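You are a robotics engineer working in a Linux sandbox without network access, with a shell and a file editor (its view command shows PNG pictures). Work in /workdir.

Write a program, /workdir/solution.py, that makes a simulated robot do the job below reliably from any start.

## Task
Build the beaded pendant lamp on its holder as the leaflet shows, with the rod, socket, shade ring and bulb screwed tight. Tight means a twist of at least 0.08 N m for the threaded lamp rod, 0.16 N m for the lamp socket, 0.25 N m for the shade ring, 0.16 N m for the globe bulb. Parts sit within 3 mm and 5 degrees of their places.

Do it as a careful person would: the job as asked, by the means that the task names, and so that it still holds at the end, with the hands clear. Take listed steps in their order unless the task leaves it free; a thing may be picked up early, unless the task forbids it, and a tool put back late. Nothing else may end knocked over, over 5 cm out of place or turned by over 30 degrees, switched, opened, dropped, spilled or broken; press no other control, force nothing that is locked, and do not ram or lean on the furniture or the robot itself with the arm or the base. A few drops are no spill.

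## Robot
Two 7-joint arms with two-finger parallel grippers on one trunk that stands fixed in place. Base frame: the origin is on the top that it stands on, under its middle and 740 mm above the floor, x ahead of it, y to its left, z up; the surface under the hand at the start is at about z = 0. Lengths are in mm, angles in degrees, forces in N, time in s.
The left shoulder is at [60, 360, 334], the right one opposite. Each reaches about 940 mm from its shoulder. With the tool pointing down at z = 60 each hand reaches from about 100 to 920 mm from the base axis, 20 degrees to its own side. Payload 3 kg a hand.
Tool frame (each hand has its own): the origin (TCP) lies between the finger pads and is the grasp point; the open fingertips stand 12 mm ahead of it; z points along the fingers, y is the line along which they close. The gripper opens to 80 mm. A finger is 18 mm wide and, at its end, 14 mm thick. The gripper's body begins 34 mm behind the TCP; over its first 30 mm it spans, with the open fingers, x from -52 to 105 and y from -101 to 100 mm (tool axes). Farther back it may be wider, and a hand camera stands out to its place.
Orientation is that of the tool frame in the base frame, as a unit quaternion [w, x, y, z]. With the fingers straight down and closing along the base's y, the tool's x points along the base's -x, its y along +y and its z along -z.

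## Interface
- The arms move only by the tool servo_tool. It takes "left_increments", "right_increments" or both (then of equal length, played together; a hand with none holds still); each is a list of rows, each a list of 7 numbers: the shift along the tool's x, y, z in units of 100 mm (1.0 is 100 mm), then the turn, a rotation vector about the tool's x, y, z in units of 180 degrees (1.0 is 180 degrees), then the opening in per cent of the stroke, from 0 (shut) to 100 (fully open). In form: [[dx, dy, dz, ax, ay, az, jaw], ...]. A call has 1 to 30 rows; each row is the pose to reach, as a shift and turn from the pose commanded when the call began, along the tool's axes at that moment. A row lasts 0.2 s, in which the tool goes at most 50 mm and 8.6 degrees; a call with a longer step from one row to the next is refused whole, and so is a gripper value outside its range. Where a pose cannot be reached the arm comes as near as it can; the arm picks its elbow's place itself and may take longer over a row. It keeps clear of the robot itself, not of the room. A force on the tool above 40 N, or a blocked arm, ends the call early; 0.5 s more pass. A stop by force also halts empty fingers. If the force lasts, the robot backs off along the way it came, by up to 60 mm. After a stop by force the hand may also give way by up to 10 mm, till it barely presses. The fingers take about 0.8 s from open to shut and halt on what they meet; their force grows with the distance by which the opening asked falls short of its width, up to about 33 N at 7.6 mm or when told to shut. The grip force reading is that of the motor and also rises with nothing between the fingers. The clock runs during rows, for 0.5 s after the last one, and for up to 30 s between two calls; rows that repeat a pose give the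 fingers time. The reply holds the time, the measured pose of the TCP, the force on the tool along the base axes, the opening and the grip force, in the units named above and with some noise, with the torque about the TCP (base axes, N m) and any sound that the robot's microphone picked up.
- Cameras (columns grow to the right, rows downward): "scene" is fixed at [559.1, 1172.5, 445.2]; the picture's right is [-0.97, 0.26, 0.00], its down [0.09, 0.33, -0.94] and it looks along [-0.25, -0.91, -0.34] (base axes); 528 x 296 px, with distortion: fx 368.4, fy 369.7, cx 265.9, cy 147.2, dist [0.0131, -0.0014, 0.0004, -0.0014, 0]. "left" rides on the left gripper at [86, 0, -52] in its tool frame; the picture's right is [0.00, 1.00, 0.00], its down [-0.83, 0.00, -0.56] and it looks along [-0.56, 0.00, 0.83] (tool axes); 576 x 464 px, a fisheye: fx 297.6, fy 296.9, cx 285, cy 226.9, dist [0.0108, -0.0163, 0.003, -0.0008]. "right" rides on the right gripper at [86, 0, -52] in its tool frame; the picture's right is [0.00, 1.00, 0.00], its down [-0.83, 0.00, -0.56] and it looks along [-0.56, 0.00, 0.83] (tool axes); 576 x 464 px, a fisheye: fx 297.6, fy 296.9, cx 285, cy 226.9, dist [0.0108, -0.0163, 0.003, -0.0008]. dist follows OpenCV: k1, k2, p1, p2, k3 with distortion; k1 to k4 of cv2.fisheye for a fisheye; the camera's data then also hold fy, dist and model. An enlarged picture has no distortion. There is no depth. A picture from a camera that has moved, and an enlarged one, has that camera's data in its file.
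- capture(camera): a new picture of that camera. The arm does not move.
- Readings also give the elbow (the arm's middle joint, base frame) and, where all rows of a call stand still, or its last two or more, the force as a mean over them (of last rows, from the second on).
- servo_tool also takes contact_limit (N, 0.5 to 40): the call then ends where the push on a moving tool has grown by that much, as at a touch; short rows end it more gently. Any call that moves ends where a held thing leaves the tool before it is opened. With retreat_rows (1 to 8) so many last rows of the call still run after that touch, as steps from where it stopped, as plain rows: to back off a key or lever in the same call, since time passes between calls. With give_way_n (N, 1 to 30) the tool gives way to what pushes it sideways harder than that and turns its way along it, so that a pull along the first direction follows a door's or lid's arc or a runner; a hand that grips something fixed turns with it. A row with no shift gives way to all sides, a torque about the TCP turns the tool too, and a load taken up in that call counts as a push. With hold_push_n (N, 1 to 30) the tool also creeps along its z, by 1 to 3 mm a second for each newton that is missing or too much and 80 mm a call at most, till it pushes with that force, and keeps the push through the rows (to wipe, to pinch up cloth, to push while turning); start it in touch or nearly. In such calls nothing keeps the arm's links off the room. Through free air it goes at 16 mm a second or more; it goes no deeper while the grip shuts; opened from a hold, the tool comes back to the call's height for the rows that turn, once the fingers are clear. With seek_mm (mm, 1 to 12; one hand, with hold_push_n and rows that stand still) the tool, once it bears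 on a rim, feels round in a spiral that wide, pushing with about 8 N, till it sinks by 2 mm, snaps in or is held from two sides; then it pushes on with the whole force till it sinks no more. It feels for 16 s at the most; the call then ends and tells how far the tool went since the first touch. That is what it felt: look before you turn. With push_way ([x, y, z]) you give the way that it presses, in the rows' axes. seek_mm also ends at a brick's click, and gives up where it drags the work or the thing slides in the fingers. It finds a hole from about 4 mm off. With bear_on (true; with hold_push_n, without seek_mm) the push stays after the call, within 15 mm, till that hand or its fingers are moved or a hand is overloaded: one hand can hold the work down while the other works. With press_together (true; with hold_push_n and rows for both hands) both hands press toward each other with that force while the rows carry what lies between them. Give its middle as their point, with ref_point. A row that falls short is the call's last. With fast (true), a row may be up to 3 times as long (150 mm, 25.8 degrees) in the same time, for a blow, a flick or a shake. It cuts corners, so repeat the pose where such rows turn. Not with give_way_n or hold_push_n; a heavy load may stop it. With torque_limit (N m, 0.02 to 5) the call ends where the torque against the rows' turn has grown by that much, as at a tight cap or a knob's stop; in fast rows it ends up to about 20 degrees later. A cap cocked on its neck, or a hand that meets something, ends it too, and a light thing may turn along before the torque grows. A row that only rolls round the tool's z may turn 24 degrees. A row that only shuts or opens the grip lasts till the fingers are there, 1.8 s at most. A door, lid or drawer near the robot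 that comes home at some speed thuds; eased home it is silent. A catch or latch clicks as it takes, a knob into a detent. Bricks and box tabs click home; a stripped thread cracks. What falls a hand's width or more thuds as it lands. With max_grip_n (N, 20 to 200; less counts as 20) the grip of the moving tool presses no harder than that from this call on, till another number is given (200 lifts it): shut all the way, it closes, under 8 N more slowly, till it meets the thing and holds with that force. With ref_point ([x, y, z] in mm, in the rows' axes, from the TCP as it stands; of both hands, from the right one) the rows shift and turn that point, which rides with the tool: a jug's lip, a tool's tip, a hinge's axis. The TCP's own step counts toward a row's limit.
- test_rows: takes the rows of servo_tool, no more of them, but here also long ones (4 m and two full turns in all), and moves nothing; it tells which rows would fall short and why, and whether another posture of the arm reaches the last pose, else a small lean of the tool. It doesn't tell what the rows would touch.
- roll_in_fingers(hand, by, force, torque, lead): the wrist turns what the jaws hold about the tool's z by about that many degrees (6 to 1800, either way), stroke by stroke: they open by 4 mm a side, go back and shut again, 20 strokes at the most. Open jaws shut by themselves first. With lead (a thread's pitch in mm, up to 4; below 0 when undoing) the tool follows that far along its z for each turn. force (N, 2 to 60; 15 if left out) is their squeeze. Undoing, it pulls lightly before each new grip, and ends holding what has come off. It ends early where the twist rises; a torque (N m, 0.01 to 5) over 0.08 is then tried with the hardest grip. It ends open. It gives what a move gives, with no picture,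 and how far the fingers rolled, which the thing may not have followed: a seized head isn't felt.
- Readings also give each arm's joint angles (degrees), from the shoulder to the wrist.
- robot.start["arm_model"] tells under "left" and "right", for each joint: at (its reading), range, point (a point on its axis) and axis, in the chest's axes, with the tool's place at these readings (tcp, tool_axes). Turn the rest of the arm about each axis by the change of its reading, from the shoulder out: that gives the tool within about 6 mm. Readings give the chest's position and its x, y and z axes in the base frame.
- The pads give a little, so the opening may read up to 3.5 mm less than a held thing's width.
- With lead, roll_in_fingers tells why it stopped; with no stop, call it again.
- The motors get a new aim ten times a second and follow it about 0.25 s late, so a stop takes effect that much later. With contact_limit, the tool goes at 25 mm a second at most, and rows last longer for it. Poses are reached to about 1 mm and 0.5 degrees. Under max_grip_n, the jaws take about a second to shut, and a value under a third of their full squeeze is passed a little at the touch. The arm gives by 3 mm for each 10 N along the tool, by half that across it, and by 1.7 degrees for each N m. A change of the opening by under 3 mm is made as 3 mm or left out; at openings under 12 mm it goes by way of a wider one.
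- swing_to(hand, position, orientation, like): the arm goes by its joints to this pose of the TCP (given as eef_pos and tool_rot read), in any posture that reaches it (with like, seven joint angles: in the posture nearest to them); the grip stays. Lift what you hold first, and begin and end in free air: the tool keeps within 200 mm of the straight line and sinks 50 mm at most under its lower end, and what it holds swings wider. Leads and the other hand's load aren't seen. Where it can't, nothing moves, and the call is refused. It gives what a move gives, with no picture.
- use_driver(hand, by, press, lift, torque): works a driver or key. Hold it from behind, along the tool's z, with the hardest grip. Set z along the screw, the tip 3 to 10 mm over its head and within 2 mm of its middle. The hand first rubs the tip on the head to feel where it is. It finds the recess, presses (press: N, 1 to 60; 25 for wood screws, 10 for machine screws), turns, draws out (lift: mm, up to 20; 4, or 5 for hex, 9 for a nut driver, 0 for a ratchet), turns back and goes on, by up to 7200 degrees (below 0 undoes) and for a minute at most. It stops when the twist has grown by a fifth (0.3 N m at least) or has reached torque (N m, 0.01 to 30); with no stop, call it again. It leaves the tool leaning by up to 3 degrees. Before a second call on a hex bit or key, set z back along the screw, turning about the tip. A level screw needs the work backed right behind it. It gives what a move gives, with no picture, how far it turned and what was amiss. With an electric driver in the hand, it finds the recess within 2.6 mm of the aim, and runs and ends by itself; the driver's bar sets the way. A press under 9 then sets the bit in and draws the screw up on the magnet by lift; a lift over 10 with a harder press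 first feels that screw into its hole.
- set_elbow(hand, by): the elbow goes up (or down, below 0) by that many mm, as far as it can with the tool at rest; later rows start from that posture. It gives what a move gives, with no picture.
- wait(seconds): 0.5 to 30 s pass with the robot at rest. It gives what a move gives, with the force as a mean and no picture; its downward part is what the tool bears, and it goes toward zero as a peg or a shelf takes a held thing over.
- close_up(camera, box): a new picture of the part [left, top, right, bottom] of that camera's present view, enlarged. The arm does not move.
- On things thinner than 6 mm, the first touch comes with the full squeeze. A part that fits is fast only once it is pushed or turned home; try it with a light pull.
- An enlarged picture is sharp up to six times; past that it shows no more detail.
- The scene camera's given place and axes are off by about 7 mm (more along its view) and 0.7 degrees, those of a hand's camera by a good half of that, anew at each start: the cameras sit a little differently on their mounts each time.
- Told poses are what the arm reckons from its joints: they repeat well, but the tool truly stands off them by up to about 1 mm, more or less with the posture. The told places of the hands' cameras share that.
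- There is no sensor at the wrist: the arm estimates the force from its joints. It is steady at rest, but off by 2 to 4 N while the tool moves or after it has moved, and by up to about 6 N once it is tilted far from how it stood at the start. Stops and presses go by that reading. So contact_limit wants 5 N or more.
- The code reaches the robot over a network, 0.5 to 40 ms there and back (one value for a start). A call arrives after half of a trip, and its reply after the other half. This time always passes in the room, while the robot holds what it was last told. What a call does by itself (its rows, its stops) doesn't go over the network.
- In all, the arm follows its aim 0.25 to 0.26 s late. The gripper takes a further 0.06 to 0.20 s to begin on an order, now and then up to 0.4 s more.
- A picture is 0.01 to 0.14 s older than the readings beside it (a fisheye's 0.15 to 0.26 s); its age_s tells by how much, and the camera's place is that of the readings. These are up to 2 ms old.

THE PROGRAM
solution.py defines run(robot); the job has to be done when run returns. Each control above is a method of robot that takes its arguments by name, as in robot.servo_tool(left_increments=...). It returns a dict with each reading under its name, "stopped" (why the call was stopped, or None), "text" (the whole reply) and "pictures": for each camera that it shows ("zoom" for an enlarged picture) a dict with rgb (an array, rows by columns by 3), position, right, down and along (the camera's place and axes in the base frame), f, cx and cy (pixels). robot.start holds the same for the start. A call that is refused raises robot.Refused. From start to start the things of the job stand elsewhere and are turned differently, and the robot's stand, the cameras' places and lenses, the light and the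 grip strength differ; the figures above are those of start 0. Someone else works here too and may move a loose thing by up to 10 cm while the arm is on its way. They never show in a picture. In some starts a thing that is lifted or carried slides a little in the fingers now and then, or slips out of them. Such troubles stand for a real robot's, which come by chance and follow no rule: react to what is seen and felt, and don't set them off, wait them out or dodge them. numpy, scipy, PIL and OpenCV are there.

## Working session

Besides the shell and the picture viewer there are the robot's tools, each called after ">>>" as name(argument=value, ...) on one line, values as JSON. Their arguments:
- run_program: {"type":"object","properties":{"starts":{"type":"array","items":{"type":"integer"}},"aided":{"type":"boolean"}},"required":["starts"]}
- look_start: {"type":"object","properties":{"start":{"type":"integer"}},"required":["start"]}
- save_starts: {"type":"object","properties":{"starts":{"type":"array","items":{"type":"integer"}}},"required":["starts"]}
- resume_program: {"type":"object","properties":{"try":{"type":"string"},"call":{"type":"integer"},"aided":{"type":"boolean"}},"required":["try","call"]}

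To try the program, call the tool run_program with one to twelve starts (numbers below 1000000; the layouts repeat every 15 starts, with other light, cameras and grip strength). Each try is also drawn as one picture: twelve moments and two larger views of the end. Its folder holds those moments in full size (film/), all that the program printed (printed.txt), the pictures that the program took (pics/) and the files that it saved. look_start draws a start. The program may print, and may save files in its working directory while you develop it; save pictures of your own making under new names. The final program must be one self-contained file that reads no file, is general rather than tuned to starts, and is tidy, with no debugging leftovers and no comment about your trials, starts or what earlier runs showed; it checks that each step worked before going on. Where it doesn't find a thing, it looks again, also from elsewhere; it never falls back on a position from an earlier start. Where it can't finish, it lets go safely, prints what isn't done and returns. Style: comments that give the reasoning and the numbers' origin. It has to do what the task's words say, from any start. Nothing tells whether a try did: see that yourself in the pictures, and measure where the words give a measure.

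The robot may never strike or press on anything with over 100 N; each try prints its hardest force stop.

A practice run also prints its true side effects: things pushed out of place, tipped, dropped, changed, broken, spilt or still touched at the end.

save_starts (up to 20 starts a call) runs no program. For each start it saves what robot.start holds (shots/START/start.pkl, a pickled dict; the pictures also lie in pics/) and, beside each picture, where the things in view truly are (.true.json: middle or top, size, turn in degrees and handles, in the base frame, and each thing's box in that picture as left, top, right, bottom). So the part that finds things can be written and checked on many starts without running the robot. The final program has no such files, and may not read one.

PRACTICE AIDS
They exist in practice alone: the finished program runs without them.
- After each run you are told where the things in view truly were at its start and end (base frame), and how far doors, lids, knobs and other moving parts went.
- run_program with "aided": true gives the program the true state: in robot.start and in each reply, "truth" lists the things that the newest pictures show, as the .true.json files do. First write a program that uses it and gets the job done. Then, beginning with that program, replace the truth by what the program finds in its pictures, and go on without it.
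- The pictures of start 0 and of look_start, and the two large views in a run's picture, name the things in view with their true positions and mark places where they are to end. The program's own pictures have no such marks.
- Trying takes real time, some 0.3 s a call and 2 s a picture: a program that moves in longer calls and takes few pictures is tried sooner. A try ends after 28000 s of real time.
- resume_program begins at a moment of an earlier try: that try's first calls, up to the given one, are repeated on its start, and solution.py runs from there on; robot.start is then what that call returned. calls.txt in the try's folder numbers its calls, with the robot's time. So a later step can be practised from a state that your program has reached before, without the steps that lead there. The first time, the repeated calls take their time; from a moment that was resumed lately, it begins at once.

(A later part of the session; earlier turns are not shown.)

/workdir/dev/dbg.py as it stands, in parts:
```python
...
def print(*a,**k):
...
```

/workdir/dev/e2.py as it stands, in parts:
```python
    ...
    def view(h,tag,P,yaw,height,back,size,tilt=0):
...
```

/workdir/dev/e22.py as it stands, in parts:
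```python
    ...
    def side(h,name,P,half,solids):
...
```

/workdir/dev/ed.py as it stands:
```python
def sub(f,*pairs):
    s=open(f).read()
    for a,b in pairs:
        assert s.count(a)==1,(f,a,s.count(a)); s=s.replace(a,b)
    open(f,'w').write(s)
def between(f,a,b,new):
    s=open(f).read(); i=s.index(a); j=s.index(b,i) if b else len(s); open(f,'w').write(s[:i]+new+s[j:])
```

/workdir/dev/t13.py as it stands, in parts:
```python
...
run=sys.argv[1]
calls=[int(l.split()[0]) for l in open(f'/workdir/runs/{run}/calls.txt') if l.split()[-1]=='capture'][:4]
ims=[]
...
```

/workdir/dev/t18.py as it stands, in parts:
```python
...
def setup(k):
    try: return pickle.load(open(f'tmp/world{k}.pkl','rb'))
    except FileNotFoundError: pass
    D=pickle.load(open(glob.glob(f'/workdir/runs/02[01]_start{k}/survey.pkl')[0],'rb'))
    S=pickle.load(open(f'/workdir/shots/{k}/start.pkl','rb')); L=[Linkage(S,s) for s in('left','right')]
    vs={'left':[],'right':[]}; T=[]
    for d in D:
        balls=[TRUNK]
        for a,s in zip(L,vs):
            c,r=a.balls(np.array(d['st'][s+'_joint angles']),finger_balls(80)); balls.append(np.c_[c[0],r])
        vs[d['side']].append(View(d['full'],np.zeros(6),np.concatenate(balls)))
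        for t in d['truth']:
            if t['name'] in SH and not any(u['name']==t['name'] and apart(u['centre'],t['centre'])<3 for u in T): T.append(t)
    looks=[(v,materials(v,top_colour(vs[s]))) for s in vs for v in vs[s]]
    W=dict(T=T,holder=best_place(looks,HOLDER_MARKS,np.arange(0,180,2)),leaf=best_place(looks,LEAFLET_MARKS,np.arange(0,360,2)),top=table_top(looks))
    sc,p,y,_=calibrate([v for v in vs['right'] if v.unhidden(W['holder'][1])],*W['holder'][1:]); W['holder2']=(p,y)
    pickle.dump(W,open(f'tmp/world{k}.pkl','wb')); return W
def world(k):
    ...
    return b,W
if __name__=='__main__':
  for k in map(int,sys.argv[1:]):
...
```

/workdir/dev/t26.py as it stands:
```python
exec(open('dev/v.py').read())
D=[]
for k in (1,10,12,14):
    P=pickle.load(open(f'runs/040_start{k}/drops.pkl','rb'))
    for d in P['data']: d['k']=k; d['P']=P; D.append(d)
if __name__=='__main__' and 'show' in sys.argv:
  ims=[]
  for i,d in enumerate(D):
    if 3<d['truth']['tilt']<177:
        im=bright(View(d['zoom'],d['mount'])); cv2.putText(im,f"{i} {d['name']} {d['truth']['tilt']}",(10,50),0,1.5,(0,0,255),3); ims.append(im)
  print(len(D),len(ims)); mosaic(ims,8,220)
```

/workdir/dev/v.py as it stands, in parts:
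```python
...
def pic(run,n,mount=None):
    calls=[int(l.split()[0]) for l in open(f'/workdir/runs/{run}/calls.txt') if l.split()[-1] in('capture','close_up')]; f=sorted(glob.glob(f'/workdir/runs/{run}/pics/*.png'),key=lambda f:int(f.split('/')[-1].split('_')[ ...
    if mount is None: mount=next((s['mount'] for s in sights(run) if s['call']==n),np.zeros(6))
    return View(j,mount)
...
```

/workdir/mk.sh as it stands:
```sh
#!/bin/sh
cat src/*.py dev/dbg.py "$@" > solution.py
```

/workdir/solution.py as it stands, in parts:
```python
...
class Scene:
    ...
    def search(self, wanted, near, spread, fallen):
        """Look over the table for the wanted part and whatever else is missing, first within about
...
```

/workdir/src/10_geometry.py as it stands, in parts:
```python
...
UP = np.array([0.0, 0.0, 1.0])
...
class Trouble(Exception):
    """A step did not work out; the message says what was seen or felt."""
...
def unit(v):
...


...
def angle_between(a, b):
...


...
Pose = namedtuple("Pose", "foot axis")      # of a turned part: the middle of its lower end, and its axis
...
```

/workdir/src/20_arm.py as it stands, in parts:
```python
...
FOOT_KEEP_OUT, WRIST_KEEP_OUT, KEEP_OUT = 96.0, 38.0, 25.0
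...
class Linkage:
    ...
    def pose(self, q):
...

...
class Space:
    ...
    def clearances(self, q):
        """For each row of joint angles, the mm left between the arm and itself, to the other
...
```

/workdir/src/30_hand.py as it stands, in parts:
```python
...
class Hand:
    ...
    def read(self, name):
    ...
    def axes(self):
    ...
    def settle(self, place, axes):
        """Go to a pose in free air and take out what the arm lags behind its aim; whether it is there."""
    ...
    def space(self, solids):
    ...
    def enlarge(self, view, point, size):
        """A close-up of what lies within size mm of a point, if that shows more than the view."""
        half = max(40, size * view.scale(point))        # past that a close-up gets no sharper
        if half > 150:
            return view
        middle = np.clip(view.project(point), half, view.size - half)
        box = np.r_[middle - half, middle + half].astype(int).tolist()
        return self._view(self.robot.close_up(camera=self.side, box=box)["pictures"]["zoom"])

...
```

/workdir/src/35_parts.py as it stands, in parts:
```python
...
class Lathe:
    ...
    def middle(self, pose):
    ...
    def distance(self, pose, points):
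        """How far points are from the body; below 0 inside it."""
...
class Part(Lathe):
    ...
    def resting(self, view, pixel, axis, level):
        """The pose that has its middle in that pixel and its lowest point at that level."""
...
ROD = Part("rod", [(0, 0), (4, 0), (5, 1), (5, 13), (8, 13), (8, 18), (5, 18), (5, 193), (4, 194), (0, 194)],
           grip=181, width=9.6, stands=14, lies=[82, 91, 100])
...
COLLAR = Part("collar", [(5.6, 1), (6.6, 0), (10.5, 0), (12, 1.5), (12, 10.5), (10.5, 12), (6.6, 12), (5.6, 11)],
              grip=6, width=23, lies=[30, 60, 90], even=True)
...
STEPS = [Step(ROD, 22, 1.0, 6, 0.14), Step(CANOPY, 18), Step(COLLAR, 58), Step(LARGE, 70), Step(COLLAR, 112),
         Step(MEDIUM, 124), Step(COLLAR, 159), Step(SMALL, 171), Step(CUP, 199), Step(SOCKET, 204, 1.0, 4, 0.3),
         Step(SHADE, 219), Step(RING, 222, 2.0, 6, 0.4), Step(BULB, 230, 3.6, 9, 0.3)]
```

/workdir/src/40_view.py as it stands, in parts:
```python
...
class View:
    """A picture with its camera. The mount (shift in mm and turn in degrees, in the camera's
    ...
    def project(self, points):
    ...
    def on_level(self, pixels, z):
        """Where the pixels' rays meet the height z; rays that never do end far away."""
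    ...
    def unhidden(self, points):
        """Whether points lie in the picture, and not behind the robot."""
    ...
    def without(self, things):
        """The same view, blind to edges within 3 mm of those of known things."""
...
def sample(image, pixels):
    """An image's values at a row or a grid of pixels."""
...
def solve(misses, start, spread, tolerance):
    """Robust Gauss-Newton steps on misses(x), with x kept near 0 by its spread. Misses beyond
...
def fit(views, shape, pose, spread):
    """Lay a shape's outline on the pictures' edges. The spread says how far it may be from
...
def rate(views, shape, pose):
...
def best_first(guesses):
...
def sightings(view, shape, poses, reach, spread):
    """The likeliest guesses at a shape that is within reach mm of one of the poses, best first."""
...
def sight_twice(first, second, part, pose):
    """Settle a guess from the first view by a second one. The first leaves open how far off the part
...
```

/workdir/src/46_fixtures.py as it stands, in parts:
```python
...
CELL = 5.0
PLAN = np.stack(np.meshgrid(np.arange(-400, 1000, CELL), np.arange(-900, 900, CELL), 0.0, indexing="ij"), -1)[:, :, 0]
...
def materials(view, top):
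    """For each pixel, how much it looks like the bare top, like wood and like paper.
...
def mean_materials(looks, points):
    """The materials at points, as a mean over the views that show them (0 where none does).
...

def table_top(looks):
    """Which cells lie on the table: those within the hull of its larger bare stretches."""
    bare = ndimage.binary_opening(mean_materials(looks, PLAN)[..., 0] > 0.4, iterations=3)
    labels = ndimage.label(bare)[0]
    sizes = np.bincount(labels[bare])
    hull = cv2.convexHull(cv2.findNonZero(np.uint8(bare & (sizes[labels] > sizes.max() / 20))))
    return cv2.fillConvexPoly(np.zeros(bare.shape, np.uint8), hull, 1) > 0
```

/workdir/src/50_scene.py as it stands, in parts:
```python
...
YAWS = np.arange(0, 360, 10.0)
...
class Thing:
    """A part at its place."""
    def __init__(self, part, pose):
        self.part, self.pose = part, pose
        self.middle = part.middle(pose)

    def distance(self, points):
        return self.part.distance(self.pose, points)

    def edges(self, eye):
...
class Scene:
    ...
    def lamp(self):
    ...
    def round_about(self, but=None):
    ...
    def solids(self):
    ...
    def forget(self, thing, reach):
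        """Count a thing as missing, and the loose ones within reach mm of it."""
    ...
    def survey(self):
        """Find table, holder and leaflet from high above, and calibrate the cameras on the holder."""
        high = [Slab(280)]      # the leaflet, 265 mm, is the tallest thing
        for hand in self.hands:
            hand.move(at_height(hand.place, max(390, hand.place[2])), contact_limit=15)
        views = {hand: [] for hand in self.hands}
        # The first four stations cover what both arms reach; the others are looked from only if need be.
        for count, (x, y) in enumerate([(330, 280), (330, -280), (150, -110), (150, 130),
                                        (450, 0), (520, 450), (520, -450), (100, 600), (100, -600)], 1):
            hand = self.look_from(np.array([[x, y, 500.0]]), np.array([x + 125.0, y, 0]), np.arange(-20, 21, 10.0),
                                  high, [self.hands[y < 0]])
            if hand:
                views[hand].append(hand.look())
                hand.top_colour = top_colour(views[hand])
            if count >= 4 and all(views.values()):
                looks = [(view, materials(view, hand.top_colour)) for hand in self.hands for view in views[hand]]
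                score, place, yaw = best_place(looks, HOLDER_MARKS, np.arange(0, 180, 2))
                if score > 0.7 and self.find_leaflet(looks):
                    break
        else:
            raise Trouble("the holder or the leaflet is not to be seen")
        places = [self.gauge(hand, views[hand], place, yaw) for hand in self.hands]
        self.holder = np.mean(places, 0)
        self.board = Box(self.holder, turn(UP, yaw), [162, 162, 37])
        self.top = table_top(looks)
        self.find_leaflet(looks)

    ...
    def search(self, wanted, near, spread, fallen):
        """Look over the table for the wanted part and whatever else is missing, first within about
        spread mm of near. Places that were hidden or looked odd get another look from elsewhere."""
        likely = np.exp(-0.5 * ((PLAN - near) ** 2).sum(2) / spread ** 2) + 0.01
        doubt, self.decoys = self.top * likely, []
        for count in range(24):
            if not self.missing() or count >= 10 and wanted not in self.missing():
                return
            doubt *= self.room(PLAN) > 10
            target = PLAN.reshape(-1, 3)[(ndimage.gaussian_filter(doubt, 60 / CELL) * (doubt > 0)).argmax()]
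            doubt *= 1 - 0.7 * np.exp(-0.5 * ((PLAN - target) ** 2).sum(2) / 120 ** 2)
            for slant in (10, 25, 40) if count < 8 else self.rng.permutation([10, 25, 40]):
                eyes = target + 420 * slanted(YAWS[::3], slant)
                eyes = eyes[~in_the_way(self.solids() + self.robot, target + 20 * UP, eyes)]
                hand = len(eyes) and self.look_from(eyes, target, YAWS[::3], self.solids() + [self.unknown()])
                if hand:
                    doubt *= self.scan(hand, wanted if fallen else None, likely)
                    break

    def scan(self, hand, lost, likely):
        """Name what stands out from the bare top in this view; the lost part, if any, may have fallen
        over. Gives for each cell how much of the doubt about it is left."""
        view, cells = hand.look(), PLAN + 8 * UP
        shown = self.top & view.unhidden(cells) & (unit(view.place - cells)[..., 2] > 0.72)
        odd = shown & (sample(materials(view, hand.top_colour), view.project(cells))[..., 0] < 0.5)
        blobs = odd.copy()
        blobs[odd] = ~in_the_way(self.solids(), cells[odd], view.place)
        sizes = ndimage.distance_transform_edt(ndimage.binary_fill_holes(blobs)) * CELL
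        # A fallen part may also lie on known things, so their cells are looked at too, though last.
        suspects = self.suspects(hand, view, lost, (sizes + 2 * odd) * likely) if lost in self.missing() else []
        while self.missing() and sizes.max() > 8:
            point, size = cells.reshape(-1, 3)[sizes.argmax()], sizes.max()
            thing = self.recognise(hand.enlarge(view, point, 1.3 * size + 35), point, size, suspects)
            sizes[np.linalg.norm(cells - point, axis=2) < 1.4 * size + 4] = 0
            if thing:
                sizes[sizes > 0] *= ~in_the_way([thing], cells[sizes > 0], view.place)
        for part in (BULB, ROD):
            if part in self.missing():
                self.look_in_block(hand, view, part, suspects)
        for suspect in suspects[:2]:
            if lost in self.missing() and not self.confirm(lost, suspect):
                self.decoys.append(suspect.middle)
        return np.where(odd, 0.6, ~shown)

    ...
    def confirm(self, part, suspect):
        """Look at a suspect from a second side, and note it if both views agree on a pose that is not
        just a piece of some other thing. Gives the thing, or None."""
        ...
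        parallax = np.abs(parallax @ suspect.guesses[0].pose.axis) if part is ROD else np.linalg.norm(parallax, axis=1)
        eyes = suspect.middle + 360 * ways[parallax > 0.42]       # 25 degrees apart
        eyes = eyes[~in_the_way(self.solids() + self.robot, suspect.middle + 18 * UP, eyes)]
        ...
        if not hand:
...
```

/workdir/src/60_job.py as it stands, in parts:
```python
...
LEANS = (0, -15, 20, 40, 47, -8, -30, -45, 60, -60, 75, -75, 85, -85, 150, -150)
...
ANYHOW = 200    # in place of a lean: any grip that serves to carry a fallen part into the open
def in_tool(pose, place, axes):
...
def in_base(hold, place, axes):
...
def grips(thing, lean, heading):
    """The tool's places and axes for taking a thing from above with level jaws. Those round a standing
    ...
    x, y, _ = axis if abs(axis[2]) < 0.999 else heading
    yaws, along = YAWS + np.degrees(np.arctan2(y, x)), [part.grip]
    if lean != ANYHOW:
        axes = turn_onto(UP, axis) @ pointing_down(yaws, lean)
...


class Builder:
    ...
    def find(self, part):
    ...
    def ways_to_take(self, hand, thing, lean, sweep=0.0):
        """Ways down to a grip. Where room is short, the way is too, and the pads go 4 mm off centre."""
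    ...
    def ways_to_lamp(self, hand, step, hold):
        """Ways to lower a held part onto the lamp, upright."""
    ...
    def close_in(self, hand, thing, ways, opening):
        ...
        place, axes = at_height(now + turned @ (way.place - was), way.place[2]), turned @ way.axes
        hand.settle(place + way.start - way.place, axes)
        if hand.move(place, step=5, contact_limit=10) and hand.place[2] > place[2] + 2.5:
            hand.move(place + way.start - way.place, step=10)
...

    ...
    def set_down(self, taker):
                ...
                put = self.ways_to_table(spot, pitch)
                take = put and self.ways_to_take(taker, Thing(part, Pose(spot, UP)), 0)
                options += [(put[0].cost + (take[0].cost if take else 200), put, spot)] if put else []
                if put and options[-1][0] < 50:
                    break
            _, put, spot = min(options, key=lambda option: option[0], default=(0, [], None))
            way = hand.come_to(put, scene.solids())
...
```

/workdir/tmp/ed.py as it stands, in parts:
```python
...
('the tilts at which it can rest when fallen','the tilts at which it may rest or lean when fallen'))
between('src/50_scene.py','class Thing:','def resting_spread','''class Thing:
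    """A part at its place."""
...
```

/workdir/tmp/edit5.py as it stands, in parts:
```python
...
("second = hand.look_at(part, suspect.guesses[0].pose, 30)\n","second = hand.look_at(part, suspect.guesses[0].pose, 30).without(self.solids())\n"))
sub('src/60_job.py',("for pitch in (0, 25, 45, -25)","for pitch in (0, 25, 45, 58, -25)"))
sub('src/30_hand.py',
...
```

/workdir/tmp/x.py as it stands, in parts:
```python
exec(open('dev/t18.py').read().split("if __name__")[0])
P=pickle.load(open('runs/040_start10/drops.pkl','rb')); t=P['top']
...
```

```bash
cd /workdir && cat > dev/t32.py <<'EOF'
exec(open('dev/t18.py').read().split("if __name__")[0])
b,W=world(14); s=b.scene
for step in STEPS[:6]:
    th0=b.find(step.part); s.forget(th0,0); s.built.append(Thing(step.part,Pose(s.holder+step.seat*UP,UP))); b.done+=1
step=STEPS[6]; s.forget(b.find(COLLAR),0)
for foot,mid in (([374.7,216.1,12],[376.8,210.5,12]),([385.1,200.4,12],[388.2,205.5,12]),([382.8,206.3,12],[380.7,211.9,12])):
    foot=np.array(foot); th=Thing(COLLAR,Pose(foot,unit(np.array(mid)-foot))); s.loose.append(th)
    print(foot,'room',[(getattr(getattr(x,'part',x),'name',type(x).__name__),int(x.distance(th.middle))) for x in s.round_about(but=th)+s.lamp() if x.distance(th.middle)<150])
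    for lean in (*LEANS,ANYHOW):
        n=len(grips(th,lean,s.board.axes[:,0])[0]); line=f' lean {lean} n{n}'
        for h in b.hands if n else ():
            w=b.ways_to_take(h,th,lean)
            put=w and lean!=ANYHOW and b.ways_to_lamp(h,step,in_tool(th.pose,w[0].place,w[0].axes))
            line+=f" {h.side[0]} {round(w[0].cost) if w else None}/{round(put[0].cost) if put else None}"
        if n: print(line)
    s.forget(th,0)
EOF
time python dev/t32.py
```

```text
[375. 216.  12.] room [('Box', 63), ('Box', 117)]
 lean 40 n1 l None/None r None/None
 lean 47 n1 l None/None r None/None
 lean -45 n1 l None/None r None/None
 lean 60 n1 l None/None r None/None
 lean -60 n1 l None/None r None/None
 lean 75 n1 l None/None r None/None
 lean -75 n1 l None/None r None/None
 lean 85 n1 l None/None r None/None
 lean -85 n1 l None/None r None/None
 lean -150 n1 l None/None r None/None
 lean 200 n144 l 26/None r 17/None
[385. 200.  12.] room [('Box', 52), ('Box', 116)]
 lean 40 n1 l None/None r None/None
 lean 47 n1 l None/None r None/None
 lean -45 n1 l None/None r None/None
 lean 60 n1 l None/None r None/None
 lean -60 n1 l None/None r None/None
 lean 75 n1 l None/None r None/None
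 lean -75 n1 l None/None r None/None
 lean 85 n1 l None/None r None/None
 lean -85 n1 l None/None r None/None
 lean -150 n1 l None/None r None/None
 lean 200 n144 l 26/None r 19/None
[383. 206.  12.] room [('Box', 60), ('Box', 119)]
 lean 40 n1 l None/None r None/None
 lean 47 n1 l None/None r None/None
 lean -45 n1 l 44/19 r 39/17
 lean 60 n1 l None/None r None/None
 lean -60 n1 l 41/19 r 32/17
 lean 75 n1 l 50/19 r 51/16
 lean -75 n1 l 49/21 r 38/18
 lean 85 n1 l None/None r None/None
 lean -85 n1 l None/None r None/None
 lean -150 n1 l None/None r None/None
 lean 200 n144 l 26/None r 17/None
real	0m45.451s
user	0m44.407s
sys	0m1.263s
```

```bash
cd /workdir && ls -t dev | head -12; cat dev/t28.py; grep -h "confirm rod\|suspects rod\|note rod" runs/04[12]*/log.txt | sed 's/array//g; s/  */ /g' | cut -c1-200 | head -70
```

```text
t32.py
e36.py
t30.py
t31.py
t29.py
t18.py
dbg.py
t28.py
t27.py
t26.py
e35.py
t25.py
exec(open('dev/t26.py').read().split("if __name__")[0])
def one(view,part,point,reach):
    px=view.project(point)
    poses=[part.resting(0*UP,a,10) for a in part.fallen]
    poses=[Pose(p.foot+at_height(view.on_level(px,part.middle(p)[2]),0),p.axis) for p in poses]
    return sightings(view,part,poses,reach,(8,10,8))
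rng=np.random.default_rng(0); ims=[]
for i,d in enumerate(D):
    if sys.argv[1]=='rod':
        if d['name']!='rod': continue
    elif i%2!=int(sys.argv[1]) or d['name']=='rod': continue
    part=NAMES[d['name']]; c=np.array(d['truth']['centre']); tilt=d['truth']['tilt']
    if part is ROD and tilt<3: continue
    v=View(d['zoom'],d['mount']); t0=time.time(); G=one(v,part,c+at_height(rng.uniform(-15,15,3),0),75 if part is ROD else 40)
    def rep(m,s,p):
        a=angle_between(p.axis,UP); e=min(abs(a-tilt),abs(180-a-tilt)) if part.even else abs(a-tilt)
        return f"m{m:.0f} s{s:.2f} dt{e:.0f} d{np.abs(part.middle(p)-c).max():.0f}"
    line=f"{i} {part.name} {tilt:.0f} | {rep(*G[0])}"
    o=[e for e in D if e is not d and e['truth'] is d['truth']]
    if o:
        v2=View(o[0]['zoom'],o[0]['mount']); g=best_first(sight_twice(v,v2,part,g.pose) for g in G)[0]
        line+=f" | a{angle_between(v.place-c,v2.place-c):.0f} "+rep(*g)
        if part is ROD: line+=f" {abs(np.cross(unit(v.place-c),unit(v2.place-c))@g.pose.axis):.2f} {np.round(g.pose.axis,2).tolist()}"
    print(line,f'{time.time()-t0:.0f}s',flush=True)
[102 83s] note rod m59 s0.63 [ 399.6 -315.4 14. ] [-0.0, -0.0, 1.0] True
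[138 118s] suspects rod pic 126 [(137, 36, 'm36 s0.54 [384.3 -74.7 28.1] [-0.99, -0.04, 0.13]'), (132, 33, 'm33 s0.52 [175.1 -78.9 41.1] [1.0, -0.03, 0.09]'), (128, 26, 'm26 s0.49 [ 375.9 -259.2 10.5]
[141 118s] note rod m-36 s0.18 [ 401.1 -315.3 14. ] [-0.09, -0.05, 1.0] False
[147 434s] note rod m28 s0.45 [168.5 -71.4 17.3] [1.0, 0.0, 0.0] False
[147 434s] confirm rod None []
[153 444s] note rod m27 s0.45 [168.5 -71.3 16.9] [1.0, 0.0, 0.0] False
[153 444s] confirm rod None []
[172 458s] suspects rod pic 160 [(165, 42, 'm42 s0.60 [196.9 -83.3 30.9] [0.97, -0.16, 0.18]'), (167, 32, 'm32 s0.49 [ 399.5 -114.5 79.1] [-0.96, 0.15, -0.22]'), (161, 31, 'm31 s0.49 [ 252.8 -195.7 54
[177 458s] note rod m-48 s0.09 [ 399. -313. 13.9] [0.07, 0.11, 0.99] False
[186 763s] note rod m-40 s0.27 [386.6 -90.4 51.5] [-0.96, 0.17, -0.24] False
[186 763s] confirm rod None []
[194 773s] note rod m17 s0.41 [381.9 -81.9 32.4] [-0.99, 0.08, -0.11] False
[194 773s] confirm rod None []
[212 785s] suspects rod pic 200 []
[224 1095s] suspects rod pic 223 [(224, 65, 'm65 s0.67 [ 369.5 -246.6 14.4] [-0.87, 0.48, 0.14]')]
[230 1115s] note rod m100 s0.62 [ 377.5 -256.1 5.6] [-0.85, 0.49, 0.17] True
[230 1115s] confirm rod (([ 294.8, -208.2, 22.3]), 80) [([296.0, -205.0, 16.0], 84)]
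[102 88s] note rod m65 s0.65 [ 400.5 -313.4 13.9] [-0.0, -0.0, 1.0] True
[136 121s] suspects rod pic 126 [(136, 62, 'm62 s0.69 [388.6 -70.7 21.1] [-0.99, -0.03, 0.12]'), (127, 47, 'm47 s0.60 [ 365. -261.4 64.7] [0.09, 0.96, -0.27]'), (134, 40, 'm40 s0.55 [173.8 -71.3 23.3]
[140 121s] note rod m-23 s0.24 [ 398.6 -313. 13.9] [0.06, 0.07, 1.0] False
[148 390s] note rod m46 s0.51 [390.9 -70. 17.9] [-1.0, -0.0, -0.0] True
[148 390s] confirm rod (([293.9, -70. , 17.8]), 90) []
[174 457s] suspects rod pic 172 [(174, 60, 'm60 s0.67 [388.9 -67.8 11.8] [-1.0, 0.01, -0.03]'), (173, 32, 'm32 s0.52 [ 378. -245. 42.3] [0.01, 0.98, -0.2]')]
[178 457s] note rod m-24 s0.23 [ 399.2 -313.8 14. ] [0.0, 0.15, 0.99] False
[191 535s] note rod m45 s0.50 [393.8 -69.5 17.8] [-1.0, 0.0, -0.0] True
[191 535s] confirm rod (([296.8, -69.2, 17.7]), 90) []
[221 571s] suspects rod pic 209 [(210, 38, 'm38 s0.55 [377.7 -37.2 0.3] [-0.01, -0.98, 0.2]'), (215, 34, 'm34 s0.52 [439.6 -57.9 45.1] [0.98, 0.01, 0.21]'), (213, 20, 'm20 s0.45 [201.7 -83.7 35.4] [-0
[234 892s] note rod m48 s0.50 [ 381. -250.1 7.9] [-0.02, 1.0, 0.01] True
[234 892s] confirm rod (([ 378.8, -153.1, 8.7]), 90) [([382.0, -152.0, 6.0], 91)]
[107 86s] note rod m76 s0.71 [ 399.2 -314.4 14.1] [-0.0, -0.0, 1.0] True
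[143 121s] suspects rod pic 131 [(138, 30, 'm30 s0.49 [ 511.5 -432.7 42.1] [-0.68, 0.71, 0.17]'), (141, 23, 'm23 s0.46 [ 539.7 -471.3 -19.7] [-0.67, 0.74, -0.02]')]
[146 121s] note rod m48 s0.58 [ 398.3 -314.4 14. ] [-0.0, -0.0, 1.0] True
[98 84s] note rod m77 s0.72 [ 399. -314.4 14. ] [-0.0, -0.0, 1.0] True
[136 119s] suspects rod pic 124 [(130, 46, 'm46 s0.59 [404.5 -72. 21.7] [0.89, 0.14, 0.43]')]
[139 119s] note rod m-13 s0.29 [ 399.9 -310.8 13.9] [-0.02, 0.0, 1.0] False
[139 119s] confirm rod None []
[157 226s] suspects rod pic 145 [(150, 20, 'm20 s0.46 [ 340.4 -290.4 35.6] [-0.04, -1.0, 0.01]'), (156, 14, 'm14 s0.43 [159.7 -53.8 -15.1] [1.0, -0.07, 0.05]'), (152, 11, 'm36 s0.54 [ 332.3 -290.7 17.
[166 226s] note rod m-32 s0.16 [ 395.4 -314.6 14.2] [0.14, -0.08, 0.99] False
[175 325s] confirm rod None [([326.0, -389.0, 6.0], 91)]
[175 325s] confirm rod None []
[193 340s] suspects rod pic 181 [(193, 54, 'm54 s0.61 [368. 202.5 111.9] [0.15, -0.94, -0.3]'), (188, 22, 'm22 s0.45 [429.7 -84.4 12.9] [0.01, 1.0, 0.04]')]
[201 431s] note rod m-26 s0.31 [371.8 199.8 104.7] [-0.11, -0.99, 0.05] False
[201 431s] confirm rod None []
[207 442s] confirm rod None []
[225 455s] suspects rod pic 213 []
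[253 569s] suspects rod pic 241 [(251, 25, 'm25 s0.49 [ 326.8 -520.5 78.5] [0.38, -0.92, 0.12]'), (249, 23, 'm23 s0.46 [186. -90. -2.3] [0.01, 1.0, 0.0]'), (247, 23, 'm23 s0.46 [ 392.4 -115.8 75.7] [0
[259 569s] note rod m-73 s0.04 [ 397.2 -313.7 13.8] [0.07, 0.11, 0.99] False
[267 660s] note rod m7 s0.42 [ 353.9 -572.1 15.5] [0.3, -0.79, 0.53] False
[267 660s] confirm rod None []
[267 660s] confirm rod None []
[285 672s] suspects rod pic 273 [(281, 25, 'm25 s0.45 [565.9 308.8 59.6] [-0.87, 0.47, 0.14]'), (282, 21, 'm21 s0.44 [421.4 409.6 69.8] [-0.12, -0.99, 0.05]')]
[292 761s] confirm rod None []
[298 770s] note rod m-47 s0.28 [420.1 411.7 71.9] [-0.38, -0.83, 0.4] False
[298 770s] confirm rod None []
[310 781s] suspects rod pic 303 [(305, 47, 'm47 s0.57 [ 320.7 -302.4 20.6] [-0.11, -0.99, 0.12]'), (306, 11, 'm35 s0.53 [ 339.3 -282.5 -7.8] [-0.14, -0.98, 0.14]')]
[321 845s] note rod m94 s0.61 [ 327.3 -292.2 8.1] [-0.05, -1.0, -0.01] True
[321 845s] confirm rod (([ 322.5, -389. , 7.5]), 90) [([326.0, -389.0, 6.0], 91)]
[439 950s] suspects rod pic 427 [(428, 53, 'm53 s0.63 [314.7 34.8 11.8] [-0.34, -0.94, -0.04]'), (433, 43, 'm43 s0.52 [577.7 -78.7 56.3] [-0.99, 0.11, 0.1]'), (429, 25, 'm25 s0.48 [189.3 122.1 25.1] [
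[446 950s] confirm rod None [([283.0, -62.0, 23.0], 92)]
[446 950s] confirm rod None []
[464 1042s] suspects rod pic 452 [(463, 25, 'm25 s0.49 [ 234.6 -182.9 27.6] [0.34, 0.94, -0.07]'), (453, 18, 'm61 s0.65 [311.1 33. 25.7] [-0.31, -0.95, -0.03]'), (456, 16, 'm16 s0.45 [189.6 142.5 10.5
[475 1132s] note rod m36 s0.47 [ 251.1 -152.6 24.3] [0.31, 0.95, -0.08] False
[475 1132s] confirm rod None []
[483 1142s] note rod m81 s0.58 [310.9 32.8 26.5] [-0.31, -0.95, -0.04] True
[483 1142s] confirm rod (([281.1, -59.4, 22.5]), 92) [([283.0, -62.0, 23.0], 92)]
[95 82s] note rod m86 s0.76 [ 399.5 -314.4 14. ] [-0.0, -0.0, 1.0] True
[133 118s] suspects rod pic 121 [(122, 51, 'm51 s0.62 [ 372.4 -264.9 15.5] [-0.45, 0.89, -0.02]'), (123, 45, 'm45 s0.58 [274.1 -80.7 20. ] [0.45, -0.89, 0.1]'), (124, 26, 'm26 s0.48 [ 375.4 -454.2 -17
[139 118s] note rod m-39 s0.16 [ 398.6 -313.2 14. ] [-0.05, 0.08, 1.0] False
[145 226s] note rod m47 s0.50 [ 373.4 -264.6 21.5] [-0.44, 0.89, -0.09] True
[145 226s] confirm rod (([ 330.8, -177.9, 13.2]), 95) [([331.0, -179.0, 6.0], 91)]
```

```bash
cd /workdir && grep "confirm rod\|suspects rod\|note rod" runs/042_start7/log.txt runs/042_start6/log.txt | sed 's/array//g; s/  */ /g' | cut -c1-220 | head -30; grep -h calibrate runs/042_start7/log.txt; ls runs/042_start7/pics | sed -n 60,70p; sed -n 1,30p dev/t26.py
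```

```text
runs/042_start7/log.txt:[97 81s] note rod m74 s0.68 [ 398.9 -315.5 13.9] [-0.0, -0.0, 1.0] True
runs/042_start7/log.txt:[141 127s] suspects rod pic 129 [(130, 50, 'm50 s0.61 [ 420. -239.1 43.4] [-0.45, 0.88, -0.13]'), (140, 21, 'm21 s0.48 [ 193.2 -100.5 31.4] [-0.03, 1.0, -0.01]'), (133, 8, 'm28 s0.50 [ 417.8 -240.
runs/042_start7/log.txt:[145 127s] note rod m-48 s0.12 [ 397.4 -313.6 13.7] [-0.06, -0.11, 0.99] False
runs/042_start7/log.txt:[151 230s] note rod m41 s0.49 [ 421.4 -239.6 45.9] [-0.42, 0.88, -0.21] True
runs/042_start7/log.txt:[151 230s] confirm rod (([ 380.3, -154.2, 25.3]), 102) [([387.0, -153.0, 6.0], 91)]
runs/042_start7/log.txt:[181 260s] suspects rod pic 169 [(173, 9, 'm28 s0.51 [ 432.3 -224.4 49. ] [-0.49, 0.79, -0.38]'), (171, 8, 'm27 s0.49 [323.7 -56.4 58.8] [0.5, -0.84, -0.2]'), (172, 8, 'm26 s0.48 [ 428.7 -240. 19.
runs/042_start7/log.txt:[190 356s] note rod m48 s0.50 [ 433.3 -237.3 12.5] [-0.46, 0.89, 0.03] True
runs/042_start7/log.txt:[190 356s] confirm rod (([ 388.7, -151.2, 15.7]), 88) [([387.0, -153.0, 6.0], 91)]
runs/042_start7/log.txt:[210 392s] suspects rod pic 208 [(210, 59, 'm59 s0.67 [ 433.7 -237.4 25.2] [-0.51, 0.86, -0.1]'), (209, 17, 'm17 s0.44 [ 443.9 -245.6 68.6] [-0.46, 0.87, -0.18]')]
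runs/042_start7/log.txt:[214 392s] note rod m-36 s0.17 [ 397.7 -313.6 13.9] [0.08, 0.06, 1.0] False
runs/042_start7/log.txt:[221 418s] note rod m75 s0.58 [ 433.5 -238.3 7.3] [-0.52, 0.86, 0.05] True
runs/042_start7/log.txt:[221 418s] confirm rod (([ 383.5, -155.3, 12.3]), 87) [([387.0, -153.0, 6.0], 91)]
runs/042_start7/log.txt:[250 456s] suspects rod pic 238 [(240, 21, 'm21 s0.45 [323.2 -56.5 68.2] [0.5, -0.84, -0.23]'), (239, 17, 'm17 s0.44 [ 431.2 -239.7 5. ] [-0.49, 0.87, 0.09]'), (241, 9, 'm31 s0.51 [326.3 -56.5 14.
runs/042_start7/log.txt:[261 568s] note rod m73 s0.57 [ 433.1 -238.7 8.2] [-0.5, 0.87, -0.01] True
runs/042_start7/log.txt:[261 568s] confirm rod (([ 385.1, -154.5, 7.1]), 91) [([387.0, -153.0, 6.0], 91)]
runs/042_start7/log.txt:[294 607s] suspects rod pic 282 [(283, 50, 'm50 s0.62 [ 431.5 -242.8 3.5] [-0.43, 0.89, -0.18]'), (293, 12, 'm12 s0.46 [ 368.7 -305. 4.6] [-0.03, 0.02, 1.0]'), (284, 11, 'm37 s0.55 [ 434.9 -237.4 
runs/042_start7/log.txt:[303 607s] note rod m-20 s0.24 [ 399.9 -314.3 14. ] [-0.06, 0.01, 1.0] False
runs/042_start7/log.txt:[312 704s] note rod m25 s0.45 [ 436.5 -238.6 6.7] [-0.53, 0.84, 0.1] False
runs/042_start7/log.txt:[312 704s] confirm rod None [([387.0, -153.0, 6.0], 91)]
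runs/042_start7/log.txt:[312 704s] confirm rod None []
runs/042_start7/log.txt:[329 714s] suspects rod pic 317 []
runs/042_start7/log.txt:[348 803s] suspects rod pic 336 [(342, 5, 'm17 s0.43 [ 421.9 -231.4 48.9] [-0.52, 0.85, -0.01]')]
runs/042_start7/log.txt:[358 896s] note rod m70 s0.55 [ 435.5 -236.9 26.4] [-0.51, 0.85, -0.11] True
runs/042_start7/log.txt:[358 896s] confirm rod (([ 386. , -154.2, 15.6]), 96) [([387.0, -153.0, 6.0], 91)]
runs/042_start7/log.txt:[392 940s] suspects rod pic 380 [(381, 45, 'm45 s0.58 [ 432.2 -239.4 8.2] [-0.49, 0.87, 0.07]'), (384, 38, 'm38 s0.55 [329.4 -56.8 14.7] [0.5, -0.87, 0.05]'), (382, 17, 'm56 s0.63 [ 432.6 -239.5 8
runs/042_start7/log.txt:[403 1030s] note rod m59 s0.53 [ 431.6 -240.3 7.3] [-0.49, 0.87, 0.05] True
runs/042_start7/log.txt:[403 1030s] confirm rod (([ 384.6, -155.6, 12.2]), 87) [([387.0, -153.0, 6.0], 91)]
runs/042_start7/log.txt:[434 1065s] suspects rod pic 422 [(424, 40, 'm40 s0.56 [ 428.7 -242.1 21.7] [-0.43, 0.86, -0.28]')]
runs/042_start7/log.txt:[442 1065s] note rod m-23 s0.23 [ 401.9 -318.1 14. ] [-0.07, 0.02, 1.0] False
runs/042_start7/log.txt:[449 1161s] note rod m27 s0.45 [ 427.4 -240.3 49.6] [-0.45, 0.86, -0.23] False
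[40 39s] calibrate 5 0.86 [269.3  14.6   0. ] 90.1 [-3.2 -2.4 -5.8] [-0.15, 0.22, -0.17]
[58 59s] calibrate 5 0.87 [269.8  13.9   0. ] 90.0 [-2.1 -5.9  5.7] [-0.05, 0.05, 0.05]
084_zoom.png
086_zoom.json
086_zoom.png
094_left.json
094_left.png
095_zoom.json
095_zoom.png
096_zoom.json
096_zoom.png
097_zoom.json
097_zoom.png
exec(open('dev/v.py').read())
D=[]
for k in (1,10,12,14):
    P=pickle.load(open(f'runs/040_start{k}/drops.pkl','rb'))
    for d in P['data']: d['k']=k; d['P']=P; D.append(d)
if __name__=='__main__' and 'show' in sys.argv:
  ims=[]
  for i,d in enumerate(D):
    if 3<d['truth']['tilt']<177:
        im=bright(View(d['zoom'],d['mount'])); cv2.putText(im,f"{i} {d['name']} {d['truth']['tilt']}",(10,50),0,1.5,(0,0,255),3); ims.append(im)
  print(len(D),len(ims)); mosaic(ims,8,220)
```

```bash
cd /workdir && cat > dev/t33.py <<'EOF'
# real confirm pairs of the lying rod: extract once (tmp/rodpairs.pkl)
import re,json
exec(open('dev/t18.py').read().split("if __name__")[0])
def loadpic(run,n,mounts):
    L=[l.split() for l in open(f'runs/{run}/calls.txt')]; calls=[int(l[0]) for l in L if l[-1] in('capture','close_up')]
    F=sorted(glob.glob(f'runs/{run}/pics/*.png'),key=lambda f:int(f.split('/')[-1].split('_')[0]))[3:]; i=calls.index(n)
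    side=next(f for f in F[i::-1] if 'zoom' not in f).split('_')[-1][:-4]
    j=json.load(open(F[i][:-4]+'.json')); j['rgb']=cv2.imread(F[i])[...,::-1].copy(); return j,mounts[side]
nums=lambda s:[float(x) for x in re.findall(r'-?\d+\.?\d*',s)]
out=[]
for run in ('041_start1','041_start10','042_start14','042_start6','042_start7','042_start12'):
    k=int(run.split('start')[1]); lines=open(f'runs/{run}/log.txt').read().split('\n')
    M=[np.array(nums(l)[-6:]) for l in lines if 'calibrate' in l]; mounts=dict(left=M[0],right=M[-1]); n=0
    for l in lines:
        if 'suspects rod' in l: sus=[int(x) for x in re.findall(r'\((\d+), -?\d+, ',l)]; n=0; prev=None
        if 'confirm rod' in l:
            call=int(nums(l)[0]); tail=l[l.rindex(' [('):] if ' [([' in l else ''
            if tail and call!=prev and n<len(sus):
                t=nums(tail)
                try: out.append(dict(run=run,k=k,a=loadpic(run,sus[n],mounts),b=loadpic(run,call,mounts),c=np.array(t[:3]),tilt=t[3],calls=(sus[n],call)))
                except ValueError: pass
            n+=1; prev=call
print(len(out),[(o['run'],o['calls']) for o in out]); pickle.dump(out,open('tmp/rodpairs.pkl','wb'))
EOF
python dev/t33.py
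cat > dev/t34.py <<'EOF'
exec(open('dev/t18.py').read().split("if __name__")[0])
np.set_printoptions(precision=1)
P=pickle.load(open('tmp/rodpairs.pkl','rb')); Ws={}
for i,o in enumerate(P):
    if i%2!=int(sys.argv[1]): continue
    if o['k'] not in Ws: Ws[o['k']]=world(o['k'])[0].scene
    s=Ws[o['k']]; sol=[x for x in s.solids() if getattr(x,'part',None) is not ROD]
    a,b=(View(*o[x]).without(sol) for x in 'ab'); c=o['c']
    if 'G' not in o: G=sightings(a,ROD,[ROD.resting(a,a.project(c),ax,10) for ax in ROD.fallen],60,(8,10,8))
    g=best_first(sight_twice(a,b,ROD,x.pose) for x in G)[0]
    par=abs(np.cross(unit(a.place-c),unit(b.place-c))@g.pose.axis)
    print(i,o['run'],o['calls'],f"first {G[0].score:.2f} par {par:.2f} | m{g.merit:.0f} s{g.score:.2f}",ROD.middle(g.pose)-c,f"dt {angle_between(g.pose.axis,UP)-o['tilt']:.1f} z{c[2]}",flush=True)
EOF
(python dev/t34.py 0 > tmp/o0.txt & python dev/t34.py 1 > tmp/o1.txt; wait; sort -n tmp/o0.txt tmp/o1.txt)
```

```text
20 [('041_start1', (224, 230)), ('041_start10', (210, 234)), ('042_start14', (150, 175)), ('042_start14', (305, 321)), ('042_start14', (428, 446)), ('042_start14', (453, 483)), ('042_start6', (122, 145)), ('042_start7', (130, 151)), ('042_start7', (173, 190)), ('042_start7', (210, 221)), ('042_start7', (240, 261)), ('042_start7', (283, 312)), ('042_start7', (342, 358)), ('042_start7', (381, 403)), ('042_start7', (424, 449)), ('042_start7', (467, 467)), ('042_start7', (483, 502)), ('042_start7', (517, 537)), ('042_start7', (564, 584)), ('042_start7', (613, 631))]
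0 041_start1 (224, 230) first 0.58 par 0.44 | m74 s0.53 [-2.1 -4.6 -0.8] dt -1.0 z16.0
1 041_start10 (210, 234) first 0.66 par 0.48 | m44 s0.46 [-1.8 -0.8  4. ] dt -1.8 z6.0
2 042_start14 (150, 175) first 0.48 par 0.50 | m20 s0.40 [ -2.2 -21.8 -13.6] dt 3.9 z6.0
3 042_start14 (305, 321) first 0.54 par 0.44 | m65 s0.52 [ -3.4 -16.8  -0.9] dt 1.5 z6.0
4 042_start14 (428, 446) first 0.65 par 0.00 | m-36 s0.27 [ 16.7  24.7 -61.1] dt -19.4 z23.0
5 042_start14 (453, 483) first 0.66 par 0.44 | m69 s0.53 [ 2.2  1.3 -6.1] dt 5.7 z23.0
6 042_start6 (122, 145) first 0.56 par 0.45 | m57 s0.50 [0.  0.5 3.1] dt -0.8 z6.0
7 042_start7 (130, 151) first 0.63 par 0.39 | m99 s0.61 [-2.5 -2.2  1.3] dt -1.6 z6.0
8 042_start7 (173, 190) first 0.45 par 0.43 | m37 s0.44 [-2.8 -1.6  2.2] dt 2.4 z6.0
9 042_start7 (210, 221) first 0.58 par 0.49 | m33 s0.43 [-2.8 -2.   6.1] dt -6.4 z6.0
10 042_start7 (240, 261) first 0.45 par 0.52 | m66 s0.53 [-1.5 -2.2 -1.2] dt -0.3 z6.0
11 042_start7 (283, 312) first 0.52 par 0.50 | m33 s0.44 [-1.3 -4.6  7.3] dt -10.9 z6.0
12 042_start7 (342, 358) first 0.44 par 0.41 | m61 s0.50 [-2.6 -1.6 -3.7] dt 6.4 z6.0
13 042_start7 (381, 403) first 0.46 par 0.43 | m34 s0.44 [-2.1 -0.9 14.2] dt -7.0 z6.0
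14 042_start7 (424, 449) first 0.62 par 0.46 | m83 s0.57 [-1.  -2.4 -1.1] dt 2.1 z6.0
15 042_start7 (467, 467) first 0.49 par 0.00 | m74 s0.53 [  -3.2  -42.4 -103.4] dt 85.1 z44.0
16 042_start7 (483, 502) first 0.42 par 0.45 | m55 s0.49 [-1.4 -1.8 -1.8] dt 2.6 z6.0
17 042_start7 (517, 537) first 0.55 par 0.48 | m22 s0.41 [-2.2 -3.8  3.2] dt 12.4 z6.0
18 042_start7 (564, 584) first 0.63 par 0.43 | m61 s0.50 [-1.5 -2.1  7.8] dt -6.6 z6.0
19 042_start7 (613, 631) first 0.55 par 0.48 | m86 s0.58 [-1.9 -3.8  3.6] dt -0.3 z6.0
```

```bash
cd /workdir && cp -r src old/src_042 && python - <<'EOF'
exec(open('dev/ed.py').read())
between('src/40_view.py','''    if part is ROD:
        poses = [Pose(part.middle(pose) + (slip''','', '''    if part is not ROD:
        return rate(views, part, pose)

    def slipped(middle, axis, spread):
        poses = [Pose(middle + (slip - part.height / 2) * way, way) for way in (axis, -axis) for slip in range(-30, 31, 2)]
        return rate(views, part, fit(views, part, best_first(rate(views, part, pose) for pose in poses)[0].pose, spread))

    # Its highlights pass for edges, so lying flat on the table is preferred where that fits nearly as well.
    # Its axis is then 6.5 mm up, between the radii of nut and shaft.
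    ends = first.on_level(first.project(pose.foot + np.outer([0, part.height], pose.axis)), 6.5)
    flat = slipped(ends.mean(0), unit(ends[1] - ends[0]), (5, 0.5, 1))
    free = slipped(part.middle(pose), pose.axis, (3, 3, 2))
    if DBG: print('   flat',round(flat.merit),round(flat.score,2),'free',round(free.merit),round(free.score,2))
    return flat if flat.merit > 0.8 * free.merit else free
DBG=0
''')
EOF
(python dev/t34.py 0 > tmp/o0.txt & python dev/t34.py 1 > tmp/o1.txt; wait; sort -n tmp/o0.txt tmp/o1.txt)
```

```text
0 041_start1 (224, 230) first 0.58 par 0.44 | m74 s0.53 [-2.1 -4.6 -0.8] dt -1.0 z16.0
1 041_start10 (210, 234) first 0.66 par 0.48 | m44 s0.46 [-1.8 -0.8  4. ] dt -1.8 z6.0
2 042_start14 (150, 175) first 0.48 par 0.49 | m31 s0.43 [  1.1 -15.3   0.4] dt -0.5 z6.0
3 042_start14 (305, 321) first 0.54 par 0.44 | m59 s0.50 [ -3.3 -16.7   0.1] dt 1.4 z6.0
4 042_start14 (428, 446) first 0.65 par 0.00 | m-13 s0.32 [  1.8   6.  -16.5] dt -2.1 z23.0
5 042_start14 (453, 483) first 0.66 par 0.44 | m69 s0.53 [ 2.2  1.3 -6.1] dt 5.7 z23.0
6 042_start6 (122, 145) first 0.56 par 0.45 | m50 s0.49 [0.3 0.6 0.3] dt 0.7 z6.0
7 042_start7 (130, 151) first 0.63 par 0.39 | m107 s0.63 [-2.4 -2.2  0.6] dt -1.4 z6.0
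8 042_start7 (173, 190) first 0.45 par 0.42 | m76 s0.55 [-1.8 -3.1  0.5] dt -2.2 z6.0
9 042_start7 (210, 221) first 0.58 par 0.49 | m33 s0.43 [-2.8 -2.   6.1] dt -6.4 z6.0
10 042_start7 (240, 261) first 0.45 par 0.52 | m69 s0.53 [-1.5 -2.2 -0.8] dt -0.4 z6.0
11 042_start7 (283, 312) first 0.52 par 0.50 | m87 s0.58 [-1.3 -2.3  0.6] dt -1.3 z6.0
12 042_start7 (342, 358) first 0.44 par 0.41 | m61 s0.50 [-2.6 -1.6 -3.7] dt 6.4 z6.0
13 042_start7 (381, 403) first 0.46 par 0.44 | m58 s0.50 [-2.5 -1.8  1.5] dt -0.3 z6.0
14 042_start7 (424, 449) first 0.62 par 0.47 | m115 s0.65 [-1.1 -2.6  0.2] dt -1.8 z6.0
15 042_start7 (467, 467) first 0.49 par 0.00 | m74 s0.53 [  -3.2  -42.4 -103.4] dt 85.1 z44.0
16 042_start7 (483, 502) first 0.42 par 0.45 | m106 s0.62 [-1.4 -2.1  0.4] dt -0.7 z6.0
17 042_start7 (517, 537) first 0.55 par 0.49 | m21 s0.41 [-5.3 -4.6 -0.7] dt 7.3 z6.0
18 042_start7 (564, 584) first 0.63 par 0.44 | m72 s0.53 [-3.7 -2.7 -0.4] dt 0.3 z6.0
19 042_start7 (613, 631) first 0.55 par 0.48 | m86 s0.58 [-1.9 -3.8  3.6] dt -0.3 z6.0
```

```bash
cd /workdir && python - <<'EOF'
exec(open('dev/ed.py').read())
sub('src/40_view.py',("""    if DBG: print('   flat',round(flat.merit),round(flat.score,2),'free',round(free.merit),round(free.score,2))
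""",""),("DBG=0\n",""))
between('src/46_fixtures.py','def table_top(looks):','','''def table_top(bare):
    """Which cells lie on the table: those within the hull of the larger stretches of bare cells."""
    bare = ndimage.binary_opening(bare, iterations=3)
    labels = ndimage.label(bare)[0]
    sizes = np.bincount(labels[bare])
    hull = cv2.convexHull(cv2.findNonZero(np.uint8(bare & (sizes[labels] > sizes.max() / 20))))
    return cv2.fillConvexPoly(np.zeros(bare.shape, np.uint8), hull, 1) > 0
''')
sub('src/50_scene.py',
("""        self.part, self.pose = part, pose
        self.middle = part.middle(pose)
""","""        self.part, self.pose = part, pose

    @property
    def middle(self):
        return self.part.middle(self.pose)
"""),
("self.top = table_top(looks)","self.top = table_top(mean_materials(looks, PLAN)[..., 0] > 0.4)"),
("""        doubt, self.decoys = self.top * likely, []
""","""        for hand in self.hands:
            likely *= np.linalg.norm(PLAN - hand.base, axis=2) > FOOT_KEEP_OUT
        # The table may go on beyond what has been seen of it.
        doubt, self.decoys = likely * np.exp(-ndimage.distance_transform_edt(~self.top) * CELL / 100), []
"""),
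("""        shown = self.top & view.unhidden(cells) & (unit(view.place - cells)[..., 2] > 0.72)
        odd = shown & (sample(materials(view, hand.top_colour), view.project(cells))[..., 0] < 0.5)
""","""        shown = view.unhidden(cells) & (unit(view.place - cells)[..., 2] > 0.72)
        bare = sample(materials(view, hand.top_colour), view.project(cells))[..., 0] > 0.5
        self.top = self.top | table_top(self.top | shown & bare)
        odd = self.top & shown & ~bare
"""),
("ways[parallax > 0.42]       # 25 degrees apart","ways[parallax > 0.5]        # 30 degrees apart"),
)
sub('src/60_job.py',
("""    yaws, along = YAWS + np.degrees(np.arctan2(y, x)), [part.grip]
""","""    yaws = YAWS + np.degrees(np.arctan2(y, x))
    along = [part.height - part.grip if 90 < abs(lean) < ANYHOW else part.grip]
"""),
("""        hand.settle(place + way.start - way.place, axes)
        if hand.move""","""        thing.pose = pose if thing in scene.loose else thing.pose
        if way.space.clearances(hand.linkage.solve(way.there, place, axes)[0])[0, 3] < -2.5:
            raise Trouble("it is closer to its neighbours than it seemed")
        hand.settle(place + way.start - way.place, axes)
        if hand.move"""),
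("""                take = put and self.ways_to_take(taker, Thing(part, Pose(spot, UP)), 0)
                options += [(put[0].cost + (take[0].cost if take else 200), put, spot)] if put else []
                if put and options[-1][0] < 50:
                    break
""","""                if put:
                    thing = Thing(part, in_base(self.hold, put[0].place, put[0].axes))
                    takes = [way.cost for lean in (0, 75, -75) for way in self.ways_to_take(taker, thing, lean)[:1]]
                    options.append((put[0].cost + min(takes, default=200), put, spot))
                    if options[-1][0] < 60:
                        break
"""),
)
EOF
grep -n "table_top" dev/*.py | cut -c1-120
```

```text
dev/t18.py:20:    W=dict(T=T,holder=best_place(looks,HOLDER_MARKS,np.arange(0,180,2)),leaf=best_place(looks,LEAFLET_MARK
dev/t6.py:12:    m=mean_materials(looks,PLAN); tt=table_top(looks); im=np.uint8(255*m*(0.4+0.6*tt[...,None])); im[tt&~nd
```

```bash
cd /workdir && sed -i 's/top=table_top(looks))/top=table_top(mean_materials(looks,PLAN)[...,0]>0.4))/' dev/t18.py
./mk.sh && python -c "import ast;ast.parse(open('solution.py').read())" && python dev/t18.py 6 && python -m pyflakes solution.py 2>&1 | head
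```

```text
6 1.01 0.74 rod:r(26)[19,19] cano:l(19) coll:l(43) larg:r(33) coll:r(25) medi:l47(61) coll:r(21) smal:r(20) sock:l(21) sock:l-30(35)[17,18] shad:r(19) shad:r47!(58)[23,23] bulb:r(38)[21,22] 87s
python3.13: No module named pyflakes
```

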